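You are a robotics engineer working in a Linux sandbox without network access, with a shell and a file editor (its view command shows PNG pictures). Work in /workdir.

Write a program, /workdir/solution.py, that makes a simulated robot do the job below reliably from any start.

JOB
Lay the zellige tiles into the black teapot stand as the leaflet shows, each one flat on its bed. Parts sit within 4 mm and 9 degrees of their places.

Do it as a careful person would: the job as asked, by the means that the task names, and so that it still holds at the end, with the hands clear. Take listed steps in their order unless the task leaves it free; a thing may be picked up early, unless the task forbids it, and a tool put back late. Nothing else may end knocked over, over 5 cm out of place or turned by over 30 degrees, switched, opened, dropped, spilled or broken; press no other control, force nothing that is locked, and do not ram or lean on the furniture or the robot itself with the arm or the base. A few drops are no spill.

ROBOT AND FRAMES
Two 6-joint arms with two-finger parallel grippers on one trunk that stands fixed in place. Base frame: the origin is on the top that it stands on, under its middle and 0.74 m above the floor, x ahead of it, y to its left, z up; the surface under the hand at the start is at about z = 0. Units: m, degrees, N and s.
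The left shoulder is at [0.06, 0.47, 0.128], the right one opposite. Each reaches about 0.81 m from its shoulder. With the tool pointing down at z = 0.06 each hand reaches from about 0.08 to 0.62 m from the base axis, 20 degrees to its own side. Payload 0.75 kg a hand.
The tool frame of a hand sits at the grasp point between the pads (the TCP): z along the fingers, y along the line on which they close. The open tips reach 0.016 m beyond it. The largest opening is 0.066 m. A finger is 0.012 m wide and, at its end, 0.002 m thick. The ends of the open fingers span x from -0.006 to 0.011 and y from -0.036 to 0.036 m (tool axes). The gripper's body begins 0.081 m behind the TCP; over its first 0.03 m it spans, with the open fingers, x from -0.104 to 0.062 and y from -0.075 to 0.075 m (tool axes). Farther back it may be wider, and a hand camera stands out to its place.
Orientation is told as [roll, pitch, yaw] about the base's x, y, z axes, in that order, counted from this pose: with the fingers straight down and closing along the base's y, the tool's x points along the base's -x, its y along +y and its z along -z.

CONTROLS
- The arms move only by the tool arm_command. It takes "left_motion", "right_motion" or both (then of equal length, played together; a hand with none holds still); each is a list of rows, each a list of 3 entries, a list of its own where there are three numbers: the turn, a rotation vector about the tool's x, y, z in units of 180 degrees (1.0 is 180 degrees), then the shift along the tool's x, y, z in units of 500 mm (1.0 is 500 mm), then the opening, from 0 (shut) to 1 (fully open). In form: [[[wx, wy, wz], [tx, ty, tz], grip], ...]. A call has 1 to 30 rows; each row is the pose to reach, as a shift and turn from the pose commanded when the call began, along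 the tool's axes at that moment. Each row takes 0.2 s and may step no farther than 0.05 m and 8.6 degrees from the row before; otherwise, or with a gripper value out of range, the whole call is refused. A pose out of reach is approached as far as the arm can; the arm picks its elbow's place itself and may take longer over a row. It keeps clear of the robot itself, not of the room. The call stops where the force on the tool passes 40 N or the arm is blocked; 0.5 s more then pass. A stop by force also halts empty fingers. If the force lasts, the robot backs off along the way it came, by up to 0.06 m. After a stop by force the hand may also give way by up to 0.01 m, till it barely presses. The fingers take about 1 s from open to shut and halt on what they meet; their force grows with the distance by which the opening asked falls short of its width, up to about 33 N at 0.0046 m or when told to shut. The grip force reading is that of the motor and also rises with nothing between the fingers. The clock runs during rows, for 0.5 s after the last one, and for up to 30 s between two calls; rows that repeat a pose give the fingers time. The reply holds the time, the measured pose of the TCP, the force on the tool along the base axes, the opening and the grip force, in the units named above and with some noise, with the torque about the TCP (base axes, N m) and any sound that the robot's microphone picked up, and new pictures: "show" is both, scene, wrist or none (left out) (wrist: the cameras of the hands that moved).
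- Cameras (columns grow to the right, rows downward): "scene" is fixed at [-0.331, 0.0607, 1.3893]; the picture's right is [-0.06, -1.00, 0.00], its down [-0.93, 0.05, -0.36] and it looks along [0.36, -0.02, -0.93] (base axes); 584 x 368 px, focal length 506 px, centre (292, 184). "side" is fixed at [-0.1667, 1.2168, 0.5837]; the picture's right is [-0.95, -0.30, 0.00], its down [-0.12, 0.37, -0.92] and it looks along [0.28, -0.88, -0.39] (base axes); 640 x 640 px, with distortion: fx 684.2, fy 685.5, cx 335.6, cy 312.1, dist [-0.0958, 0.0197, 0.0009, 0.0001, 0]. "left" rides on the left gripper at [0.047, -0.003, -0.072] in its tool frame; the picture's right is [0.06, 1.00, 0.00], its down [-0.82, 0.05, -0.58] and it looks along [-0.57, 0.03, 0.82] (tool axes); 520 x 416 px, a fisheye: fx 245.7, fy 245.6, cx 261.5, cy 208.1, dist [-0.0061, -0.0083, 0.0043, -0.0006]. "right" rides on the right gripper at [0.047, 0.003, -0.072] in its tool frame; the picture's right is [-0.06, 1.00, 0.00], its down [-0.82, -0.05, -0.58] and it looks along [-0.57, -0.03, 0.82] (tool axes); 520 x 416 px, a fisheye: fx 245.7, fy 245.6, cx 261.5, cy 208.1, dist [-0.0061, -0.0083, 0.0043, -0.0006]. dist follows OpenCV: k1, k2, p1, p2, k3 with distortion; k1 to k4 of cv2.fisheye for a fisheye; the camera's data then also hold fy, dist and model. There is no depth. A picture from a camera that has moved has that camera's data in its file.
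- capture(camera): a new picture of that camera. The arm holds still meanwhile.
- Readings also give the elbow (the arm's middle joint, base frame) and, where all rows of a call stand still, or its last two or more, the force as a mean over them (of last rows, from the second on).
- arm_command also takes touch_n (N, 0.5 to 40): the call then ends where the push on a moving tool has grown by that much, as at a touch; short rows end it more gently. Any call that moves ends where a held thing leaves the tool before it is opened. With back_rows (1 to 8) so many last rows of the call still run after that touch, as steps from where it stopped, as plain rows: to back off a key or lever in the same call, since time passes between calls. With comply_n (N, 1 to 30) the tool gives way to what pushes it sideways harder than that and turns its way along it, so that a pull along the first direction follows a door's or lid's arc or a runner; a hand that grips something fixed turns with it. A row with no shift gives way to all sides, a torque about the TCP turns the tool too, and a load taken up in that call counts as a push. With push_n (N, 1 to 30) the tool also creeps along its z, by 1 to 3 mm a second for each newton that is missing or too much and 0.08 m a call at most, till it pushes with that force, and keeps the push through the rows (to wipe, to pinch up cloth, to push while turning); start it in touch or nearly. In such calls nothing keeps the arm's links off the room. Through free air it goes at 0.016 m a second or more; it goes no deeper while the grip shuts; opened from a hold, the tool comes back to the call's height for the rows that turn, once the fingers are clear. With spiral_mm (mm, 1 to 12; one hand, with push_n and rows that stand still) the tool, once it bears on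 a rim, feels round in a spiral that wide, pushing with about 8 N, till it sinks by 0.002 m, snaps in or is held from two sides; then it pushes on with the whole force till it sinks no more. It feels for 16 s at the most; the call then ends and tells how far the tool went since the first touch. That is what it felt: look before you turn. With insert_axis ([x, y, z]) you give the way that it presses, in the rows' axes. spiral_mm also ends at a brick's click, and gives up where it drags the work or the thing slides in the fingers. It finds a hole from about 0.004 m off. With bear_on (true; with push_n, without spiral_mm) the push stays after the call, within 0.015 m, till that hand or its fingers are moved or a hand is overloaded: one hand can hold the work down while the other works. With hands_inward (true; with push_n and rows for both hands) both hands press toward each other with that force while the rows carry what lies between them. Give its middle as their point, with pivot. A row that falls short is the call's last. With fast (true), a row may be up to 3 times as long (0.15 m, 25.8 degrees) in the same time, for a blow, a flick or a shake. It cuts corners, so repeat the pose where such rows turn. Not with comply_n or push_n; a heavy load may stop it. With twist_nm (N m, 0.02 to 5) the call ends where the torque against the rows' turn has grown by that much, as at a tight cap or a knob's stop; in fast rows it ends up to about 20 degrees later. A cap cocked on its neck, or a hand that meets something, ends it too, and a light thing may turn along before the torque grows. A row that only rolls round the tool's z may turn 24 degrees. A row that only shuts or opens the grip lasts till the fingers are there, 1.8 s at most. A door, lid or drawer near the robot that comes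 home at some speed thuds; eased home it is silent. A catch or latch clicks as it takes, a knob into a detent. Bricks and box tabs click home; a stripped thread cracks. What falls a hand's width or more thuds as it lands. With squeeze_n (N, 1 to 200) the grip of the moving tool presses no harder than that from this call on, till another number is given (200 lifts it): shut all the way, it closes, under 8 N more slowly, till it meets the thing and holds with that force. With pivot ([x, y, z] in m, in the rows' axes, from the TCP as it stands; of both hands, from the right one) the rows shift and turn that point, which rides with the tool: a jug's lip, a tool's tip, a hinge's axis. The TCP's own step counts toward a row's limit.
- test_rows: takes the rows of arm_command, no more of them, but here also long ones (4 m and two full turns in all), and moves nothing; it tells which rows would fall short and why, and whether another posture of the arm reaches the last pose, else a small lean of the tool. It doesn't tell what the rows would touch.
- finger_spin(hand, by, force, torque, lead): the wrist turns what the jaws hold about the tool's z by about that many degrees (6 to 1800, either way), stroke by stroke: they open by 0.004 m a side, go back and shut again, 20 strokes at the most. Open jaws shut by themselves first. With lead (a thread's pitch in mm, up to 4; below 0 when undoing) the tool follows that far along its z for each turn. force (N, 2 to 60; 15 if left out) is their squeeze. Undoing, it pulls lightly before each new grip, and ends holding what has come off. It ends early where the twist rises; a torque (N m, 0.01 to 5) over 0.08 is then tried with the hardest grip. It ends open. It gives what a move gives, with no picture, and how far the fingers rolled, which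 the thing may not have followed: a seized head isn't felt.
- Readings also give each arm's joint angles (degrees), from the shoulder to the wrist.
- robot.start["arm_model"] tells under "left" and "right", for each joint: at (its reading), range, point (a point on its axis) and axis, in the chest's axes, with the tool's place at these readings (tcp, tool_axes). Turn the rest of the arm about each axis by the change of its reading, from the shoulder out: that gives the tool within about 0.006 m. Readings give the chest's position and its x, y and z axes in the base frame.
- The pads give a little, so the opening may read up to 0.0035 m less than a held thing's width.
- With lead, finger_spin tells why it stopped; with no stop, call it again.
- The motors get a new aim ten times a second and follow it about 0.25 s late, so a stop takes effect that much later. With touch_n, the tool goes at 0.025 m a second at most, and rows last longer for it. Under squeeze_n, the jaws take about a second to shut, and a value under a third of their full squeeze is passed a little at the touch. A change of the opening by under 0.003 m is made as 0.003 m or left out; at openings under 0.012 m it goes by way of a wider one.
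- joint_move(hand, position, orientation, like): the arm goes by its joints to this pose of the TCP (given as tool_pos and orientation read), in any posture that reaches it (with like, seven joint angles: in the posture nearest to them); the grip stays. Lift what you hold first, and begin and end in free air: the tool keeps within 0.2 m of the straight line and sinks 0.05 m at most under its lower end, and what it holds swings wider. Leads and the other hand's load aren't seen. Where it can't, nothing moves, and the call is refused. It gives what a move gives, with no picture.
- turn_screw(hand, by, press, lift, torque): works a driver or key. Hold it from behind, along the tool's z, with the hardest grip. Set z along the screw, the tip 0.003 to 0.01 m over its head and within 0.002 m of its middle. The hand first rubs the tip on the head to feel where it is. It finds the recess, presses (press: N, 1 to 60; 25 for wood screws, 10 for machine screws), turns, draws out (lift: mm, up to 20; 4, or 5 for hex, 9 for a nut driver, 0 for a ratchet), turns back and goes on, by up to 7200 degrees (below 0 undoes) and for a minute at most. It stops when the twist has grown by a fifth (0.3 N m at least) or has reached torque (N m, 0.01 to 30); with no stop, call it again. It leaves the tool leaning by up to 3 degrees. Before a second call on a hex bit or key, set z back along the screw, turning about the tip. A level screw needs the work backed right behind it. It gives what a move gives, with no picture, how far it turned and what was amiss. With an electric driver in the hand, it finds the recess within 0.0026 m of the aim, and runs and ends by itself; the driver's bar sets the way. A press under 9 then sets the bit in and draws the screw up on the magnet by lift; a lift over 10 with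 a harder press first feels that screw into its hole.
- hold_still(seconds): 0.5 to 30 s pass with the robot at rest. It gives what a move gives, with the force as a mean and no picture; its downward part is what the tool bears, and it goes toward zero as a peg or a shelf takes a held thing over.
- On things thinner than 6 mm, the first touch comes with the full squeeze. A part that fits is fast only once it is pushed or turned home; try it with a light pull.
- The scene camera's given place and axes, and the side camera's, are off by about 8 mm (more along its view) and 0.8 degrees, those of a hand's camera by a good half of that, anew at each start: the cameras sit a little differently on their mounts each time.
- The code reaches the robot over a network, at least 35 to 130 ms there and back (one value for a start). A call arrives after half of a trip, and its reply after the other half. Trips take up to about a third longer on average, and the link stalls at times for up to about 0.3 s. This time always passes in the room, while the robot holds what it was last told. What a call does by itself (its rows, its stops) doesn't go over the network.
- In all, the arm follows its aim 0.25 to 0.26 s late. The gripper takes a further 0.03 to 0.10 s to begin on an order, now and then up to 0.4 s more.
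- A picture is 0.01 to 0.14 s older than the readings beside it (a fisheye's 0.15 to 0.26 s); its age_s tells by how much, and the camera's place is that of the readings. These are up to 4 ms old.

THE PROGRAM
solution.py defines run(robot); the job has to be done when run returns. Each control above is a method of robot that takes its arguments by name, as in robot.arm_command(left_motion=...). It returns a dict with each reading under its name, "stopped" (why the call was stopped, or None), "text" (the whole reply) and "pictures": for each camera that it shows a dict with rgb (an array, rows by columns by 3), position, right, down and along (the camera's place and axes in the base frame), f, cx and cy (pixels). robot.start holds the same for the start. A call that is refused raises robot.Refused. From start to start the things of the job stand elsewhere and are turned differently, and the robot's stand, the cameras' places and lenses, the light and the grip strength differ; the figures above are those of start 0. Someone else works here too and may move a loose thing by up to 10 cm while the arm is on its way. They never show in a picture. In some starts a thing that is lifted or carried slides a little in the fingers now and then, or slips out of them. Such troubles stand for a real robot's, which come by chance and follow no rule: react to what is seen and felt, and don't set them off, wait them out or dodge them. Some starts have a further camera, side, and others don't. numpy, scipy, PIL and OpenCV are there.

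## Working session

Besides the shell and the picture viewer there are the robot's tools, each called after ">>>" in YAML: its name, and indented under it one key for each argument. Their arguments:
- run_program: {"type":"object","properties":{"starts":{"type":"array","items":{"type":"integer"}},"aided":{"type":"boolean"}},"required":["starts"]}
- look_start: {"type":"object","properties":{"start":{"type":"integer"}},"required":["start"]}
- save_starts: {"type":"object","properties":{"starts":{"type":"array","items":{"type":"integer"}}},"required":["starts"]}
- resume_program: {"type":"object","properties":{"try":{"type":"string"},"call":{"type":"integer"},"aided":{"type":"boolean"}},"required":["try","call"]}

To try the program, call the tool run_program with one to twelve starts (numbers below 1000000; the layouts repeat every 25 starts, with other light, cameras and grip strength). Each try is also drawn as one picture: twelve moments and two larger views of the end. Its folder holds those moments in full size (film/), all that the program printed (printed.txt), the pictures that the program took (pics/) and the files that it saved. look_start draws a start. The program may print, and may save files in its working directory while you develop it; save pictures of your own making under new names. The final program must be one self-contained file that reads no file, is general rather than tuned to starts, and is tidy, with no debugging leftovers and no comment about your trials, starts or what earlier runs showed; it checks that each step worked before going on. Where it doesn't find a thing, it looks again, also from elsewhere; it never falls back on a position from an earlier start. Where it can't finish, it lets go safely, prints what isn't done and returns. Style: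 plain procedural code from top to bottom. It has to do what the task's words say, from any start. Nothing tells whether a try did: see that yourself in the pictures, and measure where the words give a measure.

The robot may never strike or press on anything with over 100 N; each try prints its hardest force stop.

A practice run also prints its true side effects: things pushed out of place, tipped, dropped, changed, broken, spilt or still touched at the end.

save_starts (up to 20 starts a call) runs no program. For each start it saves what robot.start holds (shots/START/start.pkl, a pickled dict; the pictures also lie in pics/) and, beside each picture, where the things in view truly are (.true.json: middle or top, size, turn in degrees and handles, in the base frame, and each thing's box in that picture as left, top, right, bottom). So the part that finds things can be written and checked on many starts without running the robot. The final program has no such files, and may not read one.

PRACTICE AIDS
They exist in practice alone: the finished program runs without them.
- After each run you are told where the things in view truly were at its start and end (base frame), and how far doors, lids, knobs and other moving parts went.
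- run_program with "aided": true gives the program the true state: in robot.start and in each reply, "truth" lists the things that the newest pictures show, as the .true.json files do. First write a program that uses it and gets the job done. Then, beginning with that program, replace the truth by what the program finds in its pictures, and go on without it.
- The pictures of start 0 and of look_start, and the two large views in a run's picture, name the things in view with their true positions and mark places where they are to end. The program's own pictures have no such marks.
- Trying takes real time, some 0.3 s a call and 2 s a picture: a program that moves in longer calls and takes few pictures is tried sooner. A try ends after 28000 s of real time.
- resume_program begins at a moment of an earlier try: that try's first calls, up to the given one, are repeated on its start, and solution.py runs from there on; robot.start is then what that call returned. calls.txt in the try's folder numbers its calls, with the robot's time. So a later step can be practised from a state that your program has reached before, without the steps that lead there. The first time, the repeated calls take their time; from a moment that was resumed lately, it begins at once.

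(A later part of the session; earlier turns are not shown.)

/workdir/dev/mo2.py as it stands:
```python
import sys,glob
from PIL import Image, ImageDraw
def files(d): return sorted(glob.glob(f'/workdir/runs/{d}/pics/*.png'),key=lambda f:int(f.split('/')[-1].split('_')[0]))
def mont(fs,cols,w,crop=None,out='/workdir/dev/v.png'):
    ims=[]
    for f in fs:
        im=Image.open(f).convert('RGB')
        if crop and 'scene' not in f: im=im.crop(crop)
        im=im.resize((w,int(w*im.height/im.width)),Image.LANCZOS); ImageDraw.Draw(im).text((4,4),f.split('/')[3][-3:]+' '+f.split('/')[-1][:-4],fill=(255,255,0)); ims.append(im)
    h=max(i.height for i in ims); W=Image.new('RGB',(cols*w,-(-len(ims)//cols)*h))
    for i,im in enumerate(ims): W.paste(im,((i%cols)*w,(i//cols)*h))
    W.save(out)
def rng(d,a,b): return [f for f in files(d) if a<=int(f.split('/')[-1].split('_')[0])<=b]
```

```bash
cd /workdir/runs; sed -n '/^PRESS/,$p' 045_start338/log.txt | grep -E "PRESS|nudge|STOP|FETCH|put_down|stray" | cut -c1-150 | tail -22; cd ../dev; python - <<'E'
from mo2 import *
fs=files('045_start338')
mont(fs[-4:],4,380)
E
```

```text
     nudge tips [316.5 378.8  33.8] goal [316.9 379.3  36.6] slant 43 F [-0.5, -1.6, -4.6]
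     nudge tips [315.6 379.5  58.9] goal [316.5 378.8  58. ] slant 43 F [0.4, -1.2, -3.9]
PRESS out [-11.4  -5.9] [-21.2 -21.2]
     nudge tips [315.9 380.7  90.1] goal [315.6 379.5  90. ] slant 43 F [0.3, -0.4, -3.6]
     nudge tips [132.1 298.4  19.3] goal [133.7 299.2  18.9] slant 0 F [0.9, -0.6, 2.8]
     nudge tips [133.5 299.5  19. ] goal [133.7 299.2  18.9] slant 0 F [1.6, -2.0, 0.8]
     nudge tips [133.4 299.9  16.2] goal [133.7 299.2  13.4] slant 0 F [-2.1, 7.3, 20.1]
     nudge tips [133.7 298.9  16.1] goal [133.7 299.2  13.4] slant 0 F [-4.3, 11.9, 30.9]
     nudge tips [124.8 284.9  12.4] goal [123.1 288.6  13.4] slant 0 F [0.5, 2.3, 1.8]
     nudge tips [111.8 278.7  12.4] goal [112.5 278.   13.4] slant 0 F [0.9, 1.8, -0.4]
     nudge tips [111.4 279.5  12.4] goal [112.5 278.   13.4] slant 0 F [0.0, 0.9, -2.5]
     nudge tips [111.  279.8  58.3] goal [111.4 279.5  58. ] slant 1 F [0.4, 0.4, -3.1]
     nudge tips [109.8 282.5  89.9] goal [111.  279.8  90. ] slant 0 F [1.7, 0.4, -3.7]
   stray white [148.9 288.6   9.9] r 340 tilt 79 score 2743 share 0.81 truth diam err [ 0.6  0.2 -0.1] tilt 90
   stray white [ 48.7 356.2  12.1] r 453 tilt 155 score -202 share 0.05 
   stray white [135.  393.   14.4] r 438 tilt 155 score -171 share -0.04 
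FETCH left cost 29.9 w 16 open 31 tool 0 slant 90 at [-0.7 -1.9 -8. ]
     nudge tips [149.3 288.7  32.6] goal [148.9 288.6  29.9] slant 0 F [1.5, 0.1, 2.3]
     nudge tips [148.7 287.7  15.2] goal [148.9 288.6  16.9] slant 0 F [1.0, 0.2, 2.8]
     nudge tips [148.1 288.9   8.4] goal [148.9 288.6   7.9] slant 0 F [0.2, -0.3, 2.9]
     nudge tips [146.8 291.4  57.5] goal [147.7 289.5  58. ] slant 0 F [-1.6, -1.0, -4.1]
 put_down opening 14.8
```

View /workdir/dev/v.png

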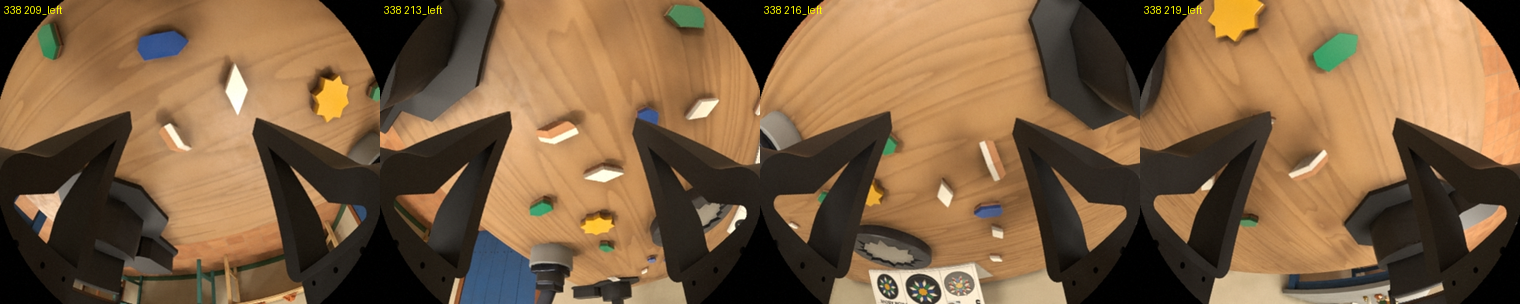

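```bash
cd /workdir/dev; ls; wc -l p[0-9]_*.py; cat mk.sh; diff -u /tmp/dev_bak8/p8_xfetch.py p8_xfetch.py; diff -u /tmp/dev_bak8/p9_run.py p9_run.py
```

```text
a11.py
a11b.py
a11c.py
a12.py
an1.py
an2.py
an3.py
an4.py
an5.py
an6.py
an7.py
ba1.pkl
ba1.py
ba1g.pkl
ba2.py
cal1.pkl
cal1.py
cal2.pkl
cal2.py
chk.py
dl.py
drops.pkl
drops.py
e.py
e1.py
e10.py
e2.py
e3.py
e4.py
e5.py
e6.py
e7.py
e8.py
e9.py
ed1.py
ev.py
ev.sh
exp_base.py
fing.pkl
fing.py
fing2.py
fit1.py
fit2.py
g1.py
guard_x.pkl
hook.py
hook2.py
hook3.py
hook4.py
hook5.py
inject.py
kin.py
lf1.py
lf2.py
lib.py
lint.py
m.py
m_scene0.png
m_scene1.png
mk.sh
mki.sh
mo2.py
mont.py
nlog.py
o1.pkl
o1.txt
o2.pkl
p0_head.py
p1_shapes.py
p2_vision.py
p3_arms.py
p4_moves.py
p5_setup.py
p6_tiles.py
p7_plan.py
p8_check.py
p8_stray.py
p8_work.py
p8_xfetch.py
p9_run.py
push.py
r34.txt
r38.txt
r41.txt
rect.py
shift.py
slides.py
t.py
t1.py
t10.py
t11.py
t12.py
t13.pkl
t13.py
t14.py
t15.py
t16.py
t17.py
t18.py
t19.py
t2.py
t20.py
t21.py
t22.pkl
t22.py
t23.py
t24.py
t25.py
t26.py
t27.py
t28.pkl
t28.py
t29.pkl
t29.py
t3.py
t30.py
t31.py
t32.py
t33.py
t34.py
t35.py
t36.py
t37.py
t38.py
t39.py
t4.py
t40.py
t41.py
t42.py
t5.py
t6.py
t7.py
t8.py
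t8b.py
t8c.py
t9.py
v.png
v2.png
vw.py
worst.py
x1.py
x2.py
z1.py
   77 p0_head.py
   65 p1_shapes.py
  300 p2_vision.py
  206 p3_arms.py
  130 p4_moves.py
   95 p5_setup.py
  139 p6_tiles.py
  113 p7_plan.py
   78 p8_check.py
  145 p8_stray.py
  150 p8_work.py
  214 p8_xfetch.py
  104 p9_run.py
 1816 total
cd /workdir/dev; cat p[0-9]_*.py $1 > ../solution.py
--- /tmp/dev_bak8/p8_xfetch.py	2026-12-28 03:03:57.975915619 +0000
+++ p8_xfetch.py	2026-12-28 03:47:02.686081846 +0000
@@ -87,30 +87,46 @@
     put_down(world, arm)
 
 
-def drag(world, kind, pose, end, top=None):
-    """The shut fingers press on a tile and draw it along until they are over a place, where its top is to be at a height."""
-    start = apply(pose, (0, 0, 0 if tilt_of(pose) < 65 * DEG else -THICK / 2))[:2]
+def upper_middle(pose):
+    return apply(pose, (0, 0, 0 if tilt_of(pose) < 65 * DEG else -THICK / 2))[:2]
+
+
+def drag(world, kind, pose, start, end, top=None):
+    """The shut fingers press on a tile at one place and draw it along to another, where its top is to be at a height."""
     points = apply(pose, surface(kind, 2 * MM)[0])
     height = points[np.linalg.norm(points[:, :2] - start, axis=1) < 4 * MM, 2].max()
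-    options = [(arm, pointing_down(*start, height, yaw_of(pose) + k * np.pi / 2)) for arm in world.arms for k in range(4)]
-    arm, touch = min(options, key=lambda option: strain(world, *option, 0))
-    if strain(world, arm, touch, 0) == np.inf:
+    touches = [pointing_down(*start, height + 5 * MM * abs(np.sin(pitch)), yaw_of(pose) + k * EIGHTH, pitch)
+               for k in range(8) for pitch in PITCHES[:5]]
+    options = [(strain(world, arm, T, 0) + 8 * slant_of(T), arm, T) for arm in world.arms for T in touches]
+    for _, arm, touch in sorted((option for option in options if option[0] < np.inf), key=lambda option: option[0])[:15]:
+        call_up(world, arm, SEARCH_Z)
+        set_opening(arm, 0)
+        with contextlib.suppress(NoWay):
+            travel(world, arm, shifted(touch, z=HOVER))
+            if can_reach(arm, [shifted(touch, z=20 * MM), shifted(touch, z=-3 * MM)]):
+                break
+    else:
         raise Setback(f"the {kind} tile lies where no hand can get at it")
     world.failed.append((arm, touch))
-    call_up(world, arm, SEARCH_Z)
-    travel(world, arm, shifted(touch, z=HOVER))
-    set_opening(arm, 0)
     settle(arm, shifted(touch, z=points[:, 2].max() - height + 3 * MM), 1.2 * MM, 2 * MM)
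     for share in (0, 0, 0.5, 1, 1):
         nudge(arm, shifted(touch, *share * (end - start), share * ((top or height) - height) - 2.5 * MM))
     rise(arm)
 
 
-def way_out(world, spot):
-    """The direction away from the nearest of the things on the table."""
-    things = [(world.stand[:2, 3], STAND_RADIUS)] + [(tile.pose[:2, 3], 20 * MM) for tile in world.loose]
-    middle, _ = min(things, key=lambda thing: np.linalg.norm(spot - thing[0]) - thing[1])
-    return (spot - middle) / np.linalg.norm(spot - middle)
+def drag_clear(world, kind, pose):
+    """Draws a tile that no grip gets at away from the stand, the other tiles, the leaflet and the robot's feet."""
+    spot, start = pose[:2, 3], upper_middle(pose)
+    drums = np.array([(*world.stand[:2, 3], STAND_RADIUS)] + [(*tile.pose[:2, 3], 20 * MM) for tile in world.loose]
+                     + [(x, y, half_width + 30 * MM) for x, y, _, half_width in FIXTURES[:, :4]]
+                     + [(*apply(world.leaflet, (0, y, 0))[:2], 30 * MM) for y in np.linspace(-0.5, 0.5, 15) * LEAFLET_WIDTH])
+    step = max(polar(30 * MM, np.arange(24) * 15 * DEG),
+               key=lambda step: np.min(np.linalg.norm(spot + step - drums[:, :2], axis=1) - drums[:, 2]))
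+    if tilt_of(pose) < 10 * DEG:
+        # A flat tile is taken by the part that lies most in the open.
+        start = (start + max(outline_at(kind, pose), key=lambda corner: corner @ step)) / 2
+    world.handled_at[kind] = spot + step
+    drag(world, kind, pose, start, start + step)
 
 
 def failures_near(world, spot):
@@ -157,11 +173,11 @@
     if in_slot and (job is None or kind == "white" and failures < 2):
         # A tile that leans is drawn past its place, uphill, so that it rolls back on to its foot.
         uphill = -pose[:2, 2] / max(np.hypot(*pose[:2, 2]), 0.3) * np.interp(tilt_of(pose) / DEG, (45, 90), (4 * MM, 12 * MM))
-        drag(world, kind, pose, place[:2, 3] + uphill + polar(min(failures, 3) * MM, 2.4 * failures), TOP_Z)
+        drag(world, kind, pose, upper_middle(pose), place[:2, 3] + uphill + polar(min(failures, 3) * MM, 2.4 * failures), TOP_Z)
     elif job:
         fetch(world, kind, job)
     else:
-        drag(world, kind, pose, spot + 25 * MM * way_out(world, spot))
+        drag_clear(world, kind, pose)
 
 
 def rescue(world, kind, spot, follow=True):
--- /tmp/dev_bak8/p9_run.py	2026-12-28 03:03:57.975929849 +0000
+++ p9_run.py	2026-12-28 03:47:02.686560737 +0000
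@@ -27,9 +27,12 @@
 def advance(world, kind):
     """Brings one tile of the kind to its slot or nearer to it."""
     job = plan(world, kind)
-    if job is None:
-        world.loose = [tile for tile in world.loose if tile.kind != kind]
+    tile = job.tile if job else next((tile for tile in world.loose if tile.kind == kind), None)
+    if tile is None:
         world.elusive.discard(kind)
+    elif job is None or failures_near(world, tile.pose[:2, 3]) >= 3:
+        forget(world, tile)
+        drag_clear(world, kind, tile.pose)
     elif take(world, job):
         (lay if job.direct else put_down)(world, job.arm)
 
```

```bash
cd /workdir/dev; cat p0_head.py p1_shapes.py p3_arms.py p4_moves.py
```

```text
"""Lays the zellige tiles into the teapot stand in the leaflet's order: star, blue, green, white."""
import contextlib
import itertools
from types import SimpleNamespace

import cv2
import numpy as np
from scipy.ndimage import distance_transform_edt, map_coordinates
from scipy.optimize import least_squares
from scipy.spatial.transform import Rotation

DEG = np.pi / 180
MM = 0.001
EIGHTH = 45 * DEG


# ---------------------------------------------------------------- poses

def frame(position=(0, 0, 0), turn=(0, 0, 0)):
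    T = np.eye(4)
    T[:3, :3] = Rotation.from_rotvec(turn).as_matrix()
    T[:3, 3] = position
    return T


def flat(x, y, z, yaw):
    return frame((x, y, z), (0, 0, yaw))


def inv(T):
    return np.linalg.inv(T)


def apply(T, points):
    return np.asarray(points, float) @ T[:3, :3].T + T[:3, 3]


def turn_of(T):
    return Rotation.from_matrix(T[:3, :3]).as_rotvec()


def twist_of(T):
    return np.r_[T[:3, 3], turn_of(T)]


def yaw_of(T):
    return np.arctan2(T[1, 0], T[0, 0])


def tilt_of(T):
    return np.arccos(np.clip(T[2, 2], -1, 1))


def wrap(angle, period=2 * np.pi):
    return (angle + period / 2) % period - period / 2


def polar(radius, angle):
    return np.stack([radius * np.cos(angle), radius * np.sin(angle)], -1)


def at_height(points, z):
    points = np.asarray(points, float)
    return np.concatenate([points, np.full(points.shape[:-1] + (1,), z)], -1)


def shifted(T, x=0.0, y=0.0, z=0.0):
    return frame((x, y, z)) @ T


def level(T, z):
    return flat(*T[:2, 3], z, yaw_of(T))


def gap(A, B):
    """Horizontal distance between two poses."""
    return np.hypot(*(A[:2, 3] - B[:2, 3]))


# ---------------------------------------------------------------- the stand, the tiles and the fingers

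STAND_RADIUS, RING_Z, RIM_Z, BED_Z = 104 * MM, 24.2 * MM, 26 * MM, 17.7 * MM
THICK, GLAZE = 16 * MM, 6 * MM
TOP_Z = BED_Z + THICK
LEAFLET_WIDTH, LEAFLET_HEIGHT, LEAFLET_LEAN = 0.42, 0.297, 30 * DEG


def star_outline(tip):
    return polar(np.tile([tip, tip * 0.76537], 8), np.arange(16) * EIGHTH / 2)


def petal_outline(length, width):
    a, b = length / 2, width / 2
    return np.array([(a, 0), (a - b, b), (0.41421 * b - a, b), (-a, 0), (0.41421 * b - a, -b), (a - b, -b)])


def diamond_outline(length):
    return np.array([(1, 0), (0, 0.41421), (-1, 0), (0, -0.41421)]) * length / 2


RECESS = polar(np.tile([88.5, 61.05, 71.65, 61.05], 8) * MM, np.arange(32) * EIGHTH / 4)
OUTLINE = {"star": star_outline(29.85 * MM), "blue": petal_outline(44.45 * MM, 21.9 * MM),
           "green": petal_outline(44.45 * MM, 21.9 * MM), "white": diamond_outline(51.4 * MM)}
SYMMETRY = {"star": EIGHTH, "blue": 2 * np.pi, "green": 2 * np.pi, "white": np.pi}
# Slots by kind, in the order of laying and in the stand's frame: distance from the middle and direction.
SLOTS = {"star": [(0.0, 0.0)],
         "blue": [(47.3 * MM, (0.5 + k) * EIGHTH) for k in (0, 2, 4, 6)],
         "green": [(47.3 * MM, (0.5 + k) * EIGHTH) for k in (1, 3, 5, 7)],
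         "white": [(58.5 * MM, k * EIGHTH) for k in range(8)]}
# Mixes of red, green, blue and glare in which a thing stands out from whatever may lie beside it.
CONTRAST = {"star": (0.3, 0.7, -1.0, 1.5), "blue": (-0.7, -0.3, 1.0, 0.8), "green": (-0.8, 1.0, -0.2, 0.8),
            "white": (0.0, 0.4, 0.6, 0.0), "bed": (0.35, 0.35, 0.3, 0.0), "rim": (-0.8, -0.2, 0.0, 0.0)}
# The same for a glaze against the clay below it. Brightness will not do for white, as it also falls toward a shaded side.
SEAM_CONTRAST = {**CONTRAST, "white": (-0.85, 0.0, 1.0, 0.0)}


def slot_pose(slot, outward=0.0, bottom=BED_Z):
    return flat(*polar(slot[0] + outward, slot[1]), bottom + THICK, slot[1])


def outline_at(kind, pose):
    return apply(pose, at_height(OUTLINE[kind], 0))[:, :2]


def corners_of(kind):
    return np.concatenate([at_height(OUTLINE[kind], z) for z in (0, -THICK)])


# Corners of the finger on the tool's +y side, with y counted from half the opening.
FINGERTIPS = np.array([3.35, 0, 15.9]) * MM
TIP_FRONT, TIP_REAR = np.array([8.2, 0, 15.9]) * MM, np.array([-1.5, 0, 15.9]) * MM
TIP_OUTER, BACK_OUTER = np.array([8.2, 2.06, 15.9]) * MM, np.array([14.35, 14.93, -14.4]) * MM
ROOT_REAR, KNUCKLE = np.array([-23.35, 6.03, -44.4]) * MM, np.array([24.0, 0.0, -36.0]) * MM


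def finger_points(opening):
    """Points along the edges of both fingers, in the tool's frame."""
    outer = np.array([TIP_OUTER, BACK_OUTER])
    edges = [(TIP_FRONT, KNUCKLE), (TIP_REAR, ROOT_REAR), outer, outer * (-1, 1, 1) + (2 * FINGERTIPS[0], 0, 0)]
    shares = np.linspace(0, 1, 8)[:, None] ** 2
    points = np.concatenate([a + shares * (b - a) for a, b in edges] + [[FINGERTIPS]]) + (0, opening / 2, 0)
    return np.concatenate([points, points * (1, -1, 1)])


# ---------------------------------------------------------------- the arms

SHOULDERS = {"left": np.array([0.06, 0.47, 0.128]), "right": np.array([0.06, -0.47, 0.128])}
UPPER_ARM, FOREARM, HAND, ELBOW_SET = 0.306, 0.300, 0.1997, 11.2 * DEG
LOWEST, HIGHEST = np.array([[-165, -60, 23, -60, 10, -168], [165, 77, 160, 60, 121, 168]]) * DEG
LEAST_LAG, MOST_LAG = np.array([[-0.4, -0.1, -0.1, -0.1, -0.25, -0.5], [0.4, 2.4, 1.5, 0.1, 0.25, 0.5]]) * DEG
FULL_OPENING = 0.066
DOWN = np.diag([-1.0, 1.0, -1.0, 1.0])
FLANGE = np.array([[0.0, 0, 1], [0, 1, 0], [-1, 0, 0]])


class Setback(Exception):
    """A step did not work out as planned."""


class NoWay(Setback):
    """A hand has not set out, for it has no clear way."""


def spin(axis, angle):
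    R, i, j = np.eye(3), (axis + 1) % 3, (axis + 2) % 3
    R[i, i] = R[j, j] = np.cos(angle)
    R[j, i], R[i, j] = np.sin(angle), -np.sin(angle)
    return R


def forward(arm, q):
    """The tool's pose for the angles of waist, shoulder, elbow, forearm, wrist and tool."""
    upper = spin(2, q[0]) @ spin(1, q[1])
    fore = upper @ spin(1, q[2] - np.pi / 2)
    hand = fore @ spin(0, q[3]) @ spin(1, q[4]) @ spin(0, q[5])
    T = np.eye(4)
    T[:3, :3] = hand @ FLANGE
    T[:3, 3] = arm.shoulder + UPPER_ARM * upper[:, 2] + FOREARM * fore[:, 0] + HAND * hand[:, 0]
    return T


def inverse(arm, T):
    wrist = T[:3, 3] - HAND * T[:3, 2] - arm.shoulder
    waist = np.arctan2(wrist[1], wrist[0])
    elbow = np.arccos(np.clip((wrist @ wrist - UPPER_ARM ** 2 - FOREARM ** 2) / (2 * UPPER_ARM * FOREARM), -1, 1))
    bend = np.arctan2(FOREARM * np.sin(elbow), UPPER_ARM + FOREARM * np.cos(elbow))
    shoulder = np.arctan2(np.hypot(*wrist[:2]), wrist[2]) - bend
    M = (spin(2, waist) @ spin(1, shoulder + elbow - np.pi / 2)).T @ T[:3, :3] @ FLANGE.T
    return np.array([waist, shoulder, elbow, np.arctan2(M[1, 0], -M[2, 0]), np.arccos(np.clip(M[0, 0], -1, 1)),
                     np.arctan2(M[0, 1], M[0, 2])])


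def tool_pose(arm):
    """Where the tool truly is: the motors' angles are off by offsets that have to be found."""
    return forward(arm, arm.q + arm.offsets)


def joints_for(arm, T):
    return inverse(arm, T) - arm.offsets


def in_range(arm, T):
    """Whether the joints reach a pose with the wrist well ahead of the waist's axis."""
    q = joints_for(arm, T)
    return np.all((q > LOWEST) & (q < HIGHEST)) and UPPER_ARM * np.sin(q[1]) + FOREARM * np.sin(q[1] + q[2]) > 55 * MM


def tips_of(T):
    return apply(T, FINGERTIPS)


def pointing_down(x, y, z, yaw, pitch=0.0, lean=0.0):
    """The tool's pose with the fingertips at a point; a pitch tips the hand about the line on which they close."""
    return flat(x, y, z, yaw) @ frame(turn=(lean, 0, 0)) @ frame(turn=(0, pitch, 0)) @ DOWN @ frame(-FINGERTIPS)


def take_readings(arm, reply):
    turn = Rotation.from_euler("xyz", reply[arm.name + "_orientation"], degrees=True).as_rotvec()
    arm.q = inverse(arm, frame(reply[arm.name + "_tool_pos"], turn) @ DOWN)
    arm.opening, arm.reply = reply[arm.name + "_grip_width"], reply


def make_arm(robot, name):
    """An arm's state. A joint trails its aim by one lag while it rises and by another while it falls."""
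    arm = SimpleNamespace(robot=robot, name=name, shoulder=SHOULDERS[name], side=np.sign(SHOULDERS[name][1]), offsets=np.zeros(6),
                          grip=1.0, load=None, lag_rising=np.array([-0.25, 0.5, 0.3, -0.05, -0.15, -0.3]) * DEG,
                          lag_falling=np.array([0.25, 1.5, 0.9, 0.05, 0.15, 0.3]) * DEG)
    take_readings(arm, robot.start)
    arm.aim, arm.mount = arm.q, inv(tool_pose(arm)) @ given_pose(robot.start["pictures"][name])
    return arm


def jump(arm, q):
    """Goes to these angles by the joints; from then on the commanded pose is known."""
    T = forward(arm, q)
    like = np.insert(q + (0, -ELBOW_SET, ELBOW_SET, 0, 0, 0), 2, 0) * (-arm.side, 1, 1, 1, -arm.side, 1, -arm.side)
    orientation = Rotation.from_matrix((T @ DOWN)[:3, :3]).as_euler("xyz", degrees=True)
    take_readings(arm, arm.robot.joint_move(hand=arm.name, position=T[:3, 3].tolist(), orientation=orientation.tolist(),
                                            like=(like / DEG).tolist()))
    arm.aim = q


def as_rows(arm, aims):
    rows, last = [], np.zeros(3)
    for q in aims:
        step = inv(forward(arm, arm.aim)) @ forward(arm, q)
        turn = turn_of(step) / np.pi
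        last = min(turn, turn - 2 * turn / max(np.linalg.norm(turn), 0.5), key=lambda option: np.linalg.norm(option - last))
        rows.append([last.tolist(), (step[:3, 3] / 0.5).tolist(), float(arm.grip)])
    return {arm.name + "_motion": rows}


def falls_short(reply):
    return any("fall short" in key or "out of reach" in key for key in reply)


def play(arm, aims, **options):
    """Plays joint aims as rows, and learns the lags from where the joints come to rest."""
    before = arm.q
    for first in range(0, len(aims), 30):
        part = aims[first:first + 30]
        take_readings(arm, arm.robot.arm_command(**as_rows(arm, part), **options))
        arm.aim = part[-1]
        if arm.reply["stopped"] or falls_short(arm.reply) or np.abs(arm.q - arm.aim).max() > 6 * DEG:
            arm.aim = arm.q - (arm.lag_rising + arm.lag_falling) / 2
            raise Setback(f"the {arm.name} arm did not get there: {arm.reply['stopped'] or 'out of reach'}")
    lag = np.clip(arm.q - arm.aim, LEAST_LAG, MOST_LAG)
    arm.lag_rising += 0.25 * (arm.q - before > 0.15 * DEG) * (lag - arm.lag_rising)
    arm.lag_falling += 0.25 * (before - arm.q > 0.15 * DEG) * (lag - arm.lag_falling)


def set_opening(arm, width):
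    arm.grip = np.clip(width / FULL_OPENING, 0, 1)
    play(arm, [arm.aim] * 3)


def look(arm):
    play(arm, [arm.aim], show="wrist")
    view = make_view(arm.reply["pictures"][arm.name], tool_pose(arm) @ arm.mount)
    cover_fingers(view, tool_pose(arm), arm.opening)
    return view


def aim_for(arm, q):
    """The aim that brings the joints to these angles in spite of their friction, but never pushes hard."""
    allowance = np.array([0.4, 0.2, 0.3, 0.8, 0.8, 1.2]) * DEG
    way, lag = q - arm.q, np.clip(arm.q - arm.aim, LEAST_LAG - allowance, MOST_LAG + allowance)
    return q - np.select([way > 1e-4, way < -1e-4], [np.minimum(lag, arm.lag_rising), np.maximum(lag, arm.lag_falling)], lag)


def is_allowed(arm, aims):
    """Asks the robot whether it would follow these aims."""
    picks = np.unique(np.linspace(0, len(aims) - 1, 30).round().astype(int))
    return not falls_short(arm.robot.test_rows(**as_rows(arm, [aims[i] for i in picks])))


def can_reach(arm, poses):
    return is_allowed(arm, [aim_for(arm, joints_for(arm, T)) for T in poses])


def rows_between(arm, a, b, step):
    A, B = forward(arm, a), forward(arm, b)
    swing = max(np.linalg.norm(B[:3, 3] - A[:3, 3]), 0.55 * np.abs(b - a)[:3].max()) / step
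    turn = np.linalg.norm([abs(b - a)[[0, 3, 5]].sum(), (b - a)[[1, 2, 4]].sum()]) / (8 * DEG)
    return list(np.linspace(a, b, 1 + max(1, int(np.ceil(max(swing, turn)))))[1:])


def pose_error(T, goal):
    """How far the fingertips have to shift and the tool has to turn, in the base's axes."""
    return np.r_[tips_of(goal) - tips_of(T), turn_of(goal @ inv(T))]


def fine_joints(arm, goal):
    """Angles for a short way. Joints stick and then jump, so each stays put unless moving it pays."""
    here = tool_pose(arm)
    scale = np.array([0.3 * MM, 0.3 * MM, 0.8 * MM, 0.7 * DEG, 0.7 * DEG, 0.4 * DEG])
    J = np.stack([pose_error(here, forward(arm, arm.q + arm.offsets + 1e-5 * e)) / 1e-5 / scale for e in np.eye(6)], 1)
    error = pose_error(here, goal) / scale
    options = []
    for used in itertools.product((0, 1), repeat=6):
        step = np.linalg.lstsq(J * used, error, rcond=None)[0] * used
        options.append((np.sum((error - J @ step) ** 2) + np.dot(used, (2.2, 1.5, 1.5, 2.0, 1.0, 1.2)), step))
    return arm.q + min(options, key=lambda option: option[0])[1]


def nudge(arm, goal):
    far = np.linalg.norm(pose_error(tool_pose(arm), goal)[:3]) > 15 * MM
    q, step = (joints_for(arm, goal), 10 * MM) if far else (fine_joints(arm, goal), 5 * MM)
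    aims = rows_between(arm, arm.aim, aim_for(arm, q), step)
    play(arm, aims + aims[-1:])


def is_near(T, goal, across, up):
    error = pose_error(T, goal)
    sizes = np.hypot(*error[:2]), abs(error[2]), np.hypot(*error[3:5]), abs(error[5])
    return np.all(np.less(sizes, (across, up, 1.6 * DEG, across / 0.04)))


def settle(arm, goal, across, up, nudges=12):
    """Nudges the tool until it is that near to the goal, with limits that widen a little each time; gives the error left."""
    for slack in 1 + 0.06 * np.arange(nudges):
        if is_near(tool_pose(arm), goal, slack * across, slack * up):
            break
        nudge(arm, goal)
    error = pose_error(tool_pose(arm), goal)
    if np.hypot(*error[:2]) > across + 4 * MM or abs(error[2]) > up + 10 * MM or np.linalg.norm(error[3:]) > 8 * DEG:
        raise Setback(f"the {arm.name} hand does not get to its place")
    return error


# ---------------------------------------------------------------- keeping clear of the room

# Balls (x, y, z, radius) in the tool's frame: generous ones round the gripper, and those that the robot keeps off its own body.
GRIPPER = np.array([(-95, 0, -115, 40), (0, 55, -95, 35), (0, -55, -95, 35), (47, 0, -85, 27), (0, 0, -150, 45), (0, 0, -200, 45),
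                    (0, 30, -50, 28), (0, -30, -50, 28), (0, 0, -10, 28)]) * MM
FINGER_BALLS = np.array([(-4, -1, -5, 11), (10, 11, -15, 6), (-19, 20, -46, 6)]) * MM
BODY_BALLS = np.array([(16, 65, -99, 14), (54, 0, -103, 19), (-82, 13, -92, 6), (0, 0, -200, 45)]) * MM
# The arms' feet and columns and the mast's foot and pole, as rounded blocks:
# x, y, half length, half width, top, corner radius, lean to the rear.
FIXTURES = np.array([(60, y, *block) for y in (470, -470) for block in ((110, 104, 106, 90, 0), (50, 50, 170, 40, 0))]
                    + [(0, 0, 52, 48, 63, 43, 0), (0, 0, 46, 12, 900, 12, 330)]) * MM
CRUISE_Z = 58 * MM


def room_from_robot(T, opening):
    balls = np.concatenate([FINGER_BALLS + (0, opening / 2, 0, 0), BODY_BALLS])
    balls = np.concatenate([balls, balls * (1, -1, 1, 1)])
    x, y, z = apply(T, balls[:, :3]).T[..., None]
    middle_x, middle_y, half_x, half_y, top, corner, lean = FIXTURES.T
    beyond = np.array([np.abs(x + lean * z - middle_x) - half_x, np.abs(y - middle_y) - half_y])
    beside = np.hypot(*np.maximum(beyond + corner, 0)) - corner
    distance = np.hypot(np.maximum(beside, 0), np.maximum(z - top, 0)) + np.minimum(np.maximum(beside, z - top), 0)
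    return np.min(distance.min(1) - balls[:, 3])


def room_from_things(world, T):
    """The gripper's room from the leaflet, and its body's from what lies on the table."""
    centres, radii = apply(T, GRIPPER[:, :3]), GRIPPER[:, 3]
    x, y, z = apply(inv(world.leaflet), centres).T
    sin, cos = np.sin(LEAFLET_LEAN), np.cos(LEAFLET_LEAN)
    beyond = np.c_[z * sin - x * cos, np.abs(y) - LEAFLET_WIDTH / 2, z - LEAFLET_HEIGHT * cos]
    # The table, the stand and the loose tiles count as drums: x, y, radius, top.
    drums = np.array([(0, 0, 9, 3 * MM), (*world.stand[:2, 3], STAND_RADIUS, TOP_Z)]
                     + [(*tile.pose[:2, 3], 35 * MM, 20 * MM) for tile in world.loose])
    beside, above = np.linalg.norm(centres[:4, None, :2] - drums[:, :2], axis=-1) - drums[:, 2], centres[:4, 2:] - drums[:, 3]
    body = np.hypot(np.maximum(beside, 0), np.maximum(above, 0)).min(1) - radii[:4]
    return min(np.min(np.linalg.norm(np.maximum(beyond, 0), axis=1) - radii), 2 * body.min())


def clearance(world, T, opening=FULL_OPENING):
    """The room that the gripper has; below zero it is too near to something."""
    return min(room_from_things(world, T), room_from_robot(T, opening) + 6 * MM)


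def travel(world, arm, goal):
    """Swings the hand to a pose above the things on the table, drawn in on the way where it would come close to something."""
    def drawn_in(q):
        T = forward(arm, q + arm.offsets)
        middle = joints_for(arm, pointing_down(*(arm.shoulder[:2] + (0.3, 0)), max(tips_of(T)[2], CRUISE_Z), 0))
        return np.r_[q[0], middle[1:5], q[5]]

    def risk(aims):
        poses = [forward(arm, q + arm.offsets) for q in [first, *aims]]
        rooms = np.array([(room_from_things(world, T), tips_of(T)[2] - CRUISE_Z + 14 * MM) for T in poses])
        if np.any(rooms.min(0) < np.minimum(rooms[[0, -1]].min(0), 10 * MM) - 4 * MM):
            return np.inf
        return sum(0.01 + max(0, 1 - clearance(world, T, arm.grip * FULL_OPENING) / (25 * MM)) ** 3 for T in poses)

    first, last = arm.aim, aim_for(arm, joints_for(arm, goal))
    if len(rows_between(arm, first, last, 36 * MM)) > 30:
        travel(world, arm, forward(arm, drawn_in((first + last) / 2) + arm.offsets))
        first = arm.aim
    vias = ([], [drawn_in(first)], [drawn_in(last)], [drawn_in((first + last) / 2)], [drawn_in(first), drawn_in(last)])
    routes = [[q for a, b in zip([first, *via], [*via, last]) for q in rows_between(arm, a, b, 36 * MM)] for via in vias]
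    for cost, aims in sorted(((risk(aims), aims) for aims in routes), key=lambda option: option[0]):
        if cost < np.inf and is_allowed(arm, aims):
            return play(arm, aims)
    raise NoWay(f"the {arm.name} arm has no clear way")


def views_from(world, arm, goals):
    """Takes a picture, with the fingers open, from each of the poses that the hand has a clear way to."""
    for goal in goals:
        if not arm.load:
            arm.grip = 1.0
        with contextlib.suppress(NoWay):
            travel(world, arm, goal)
            yield look(arm)


def rise(arm, height=CRUISE_Z):
    """Lifts the hand straight up until the fingertips are at least that high."""
    here = tool_pose(arm)
    if tips_of(here)[2] < height - 4 * MM:
        nudge(arm, shifted(here, z=height - tips_of(here)[2]))


def resting_pose(arm):
    return pointing_down(0.3, 0.46 * arm.side, 0.24, 0)


def send_to_rest(world, arm):
    if gap(tool_pose(arm), resting_pose(arm)) > 30 * MM:
        rise(arm)
        travel(world, arm, resting_pose(arm))


def call_up(world, arm, height=CRUISE_Z):
    """Sends the other arm to rest, so that this one has the table to itself, and lifts this one's hand to travel."""
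    for other in world.arms:
        if other is not arm:
            send_to_rest(world, other)
    rise(arm, height)


def nearest_arm(world, spot):
    return min(world.arms, key=lambda arm: np.linalg.norm(spot - arm.shoulder[:2]))


def bearing_of(arm, spot):
    return np.arctan2(*(spot - arm.shoulder[:2])[::-1])


def safely(world, arm, T):
    """The pose, drawn toward the shoulder, or else away from it, as far as it takes for the arm to get there safely."""
    farthest = min(0.4, np.linalg.norm(T[:2, 3] - arm.shoulder[:2]))
    for pull in [*np.arange(0, farthest, 0.02), *np.arange(0, -0.2, -0.02)]:
        pose = shifted(T, *polar(-pull, bearing_of(arm, T[:2, 3])))
        if in_range(arm, shifted(pose, z=10 * MM)) and clearance(world, pose) > 30 * MM:
            return pose
    return resting_pose(arm)


def facing(world, arm, target, height, turn, pitch=0.0):
    """A pose from which the hand's camera faces a point on the table."""
    yaw = bearing_of(arm, target) + turn
    place = target - polar((height + 0.06) * np.tan(40 * DEG - pitch) - 0.044, yaw)
    return safely(world, arm, pointing_down(*place, height, yaw, pitch))
```

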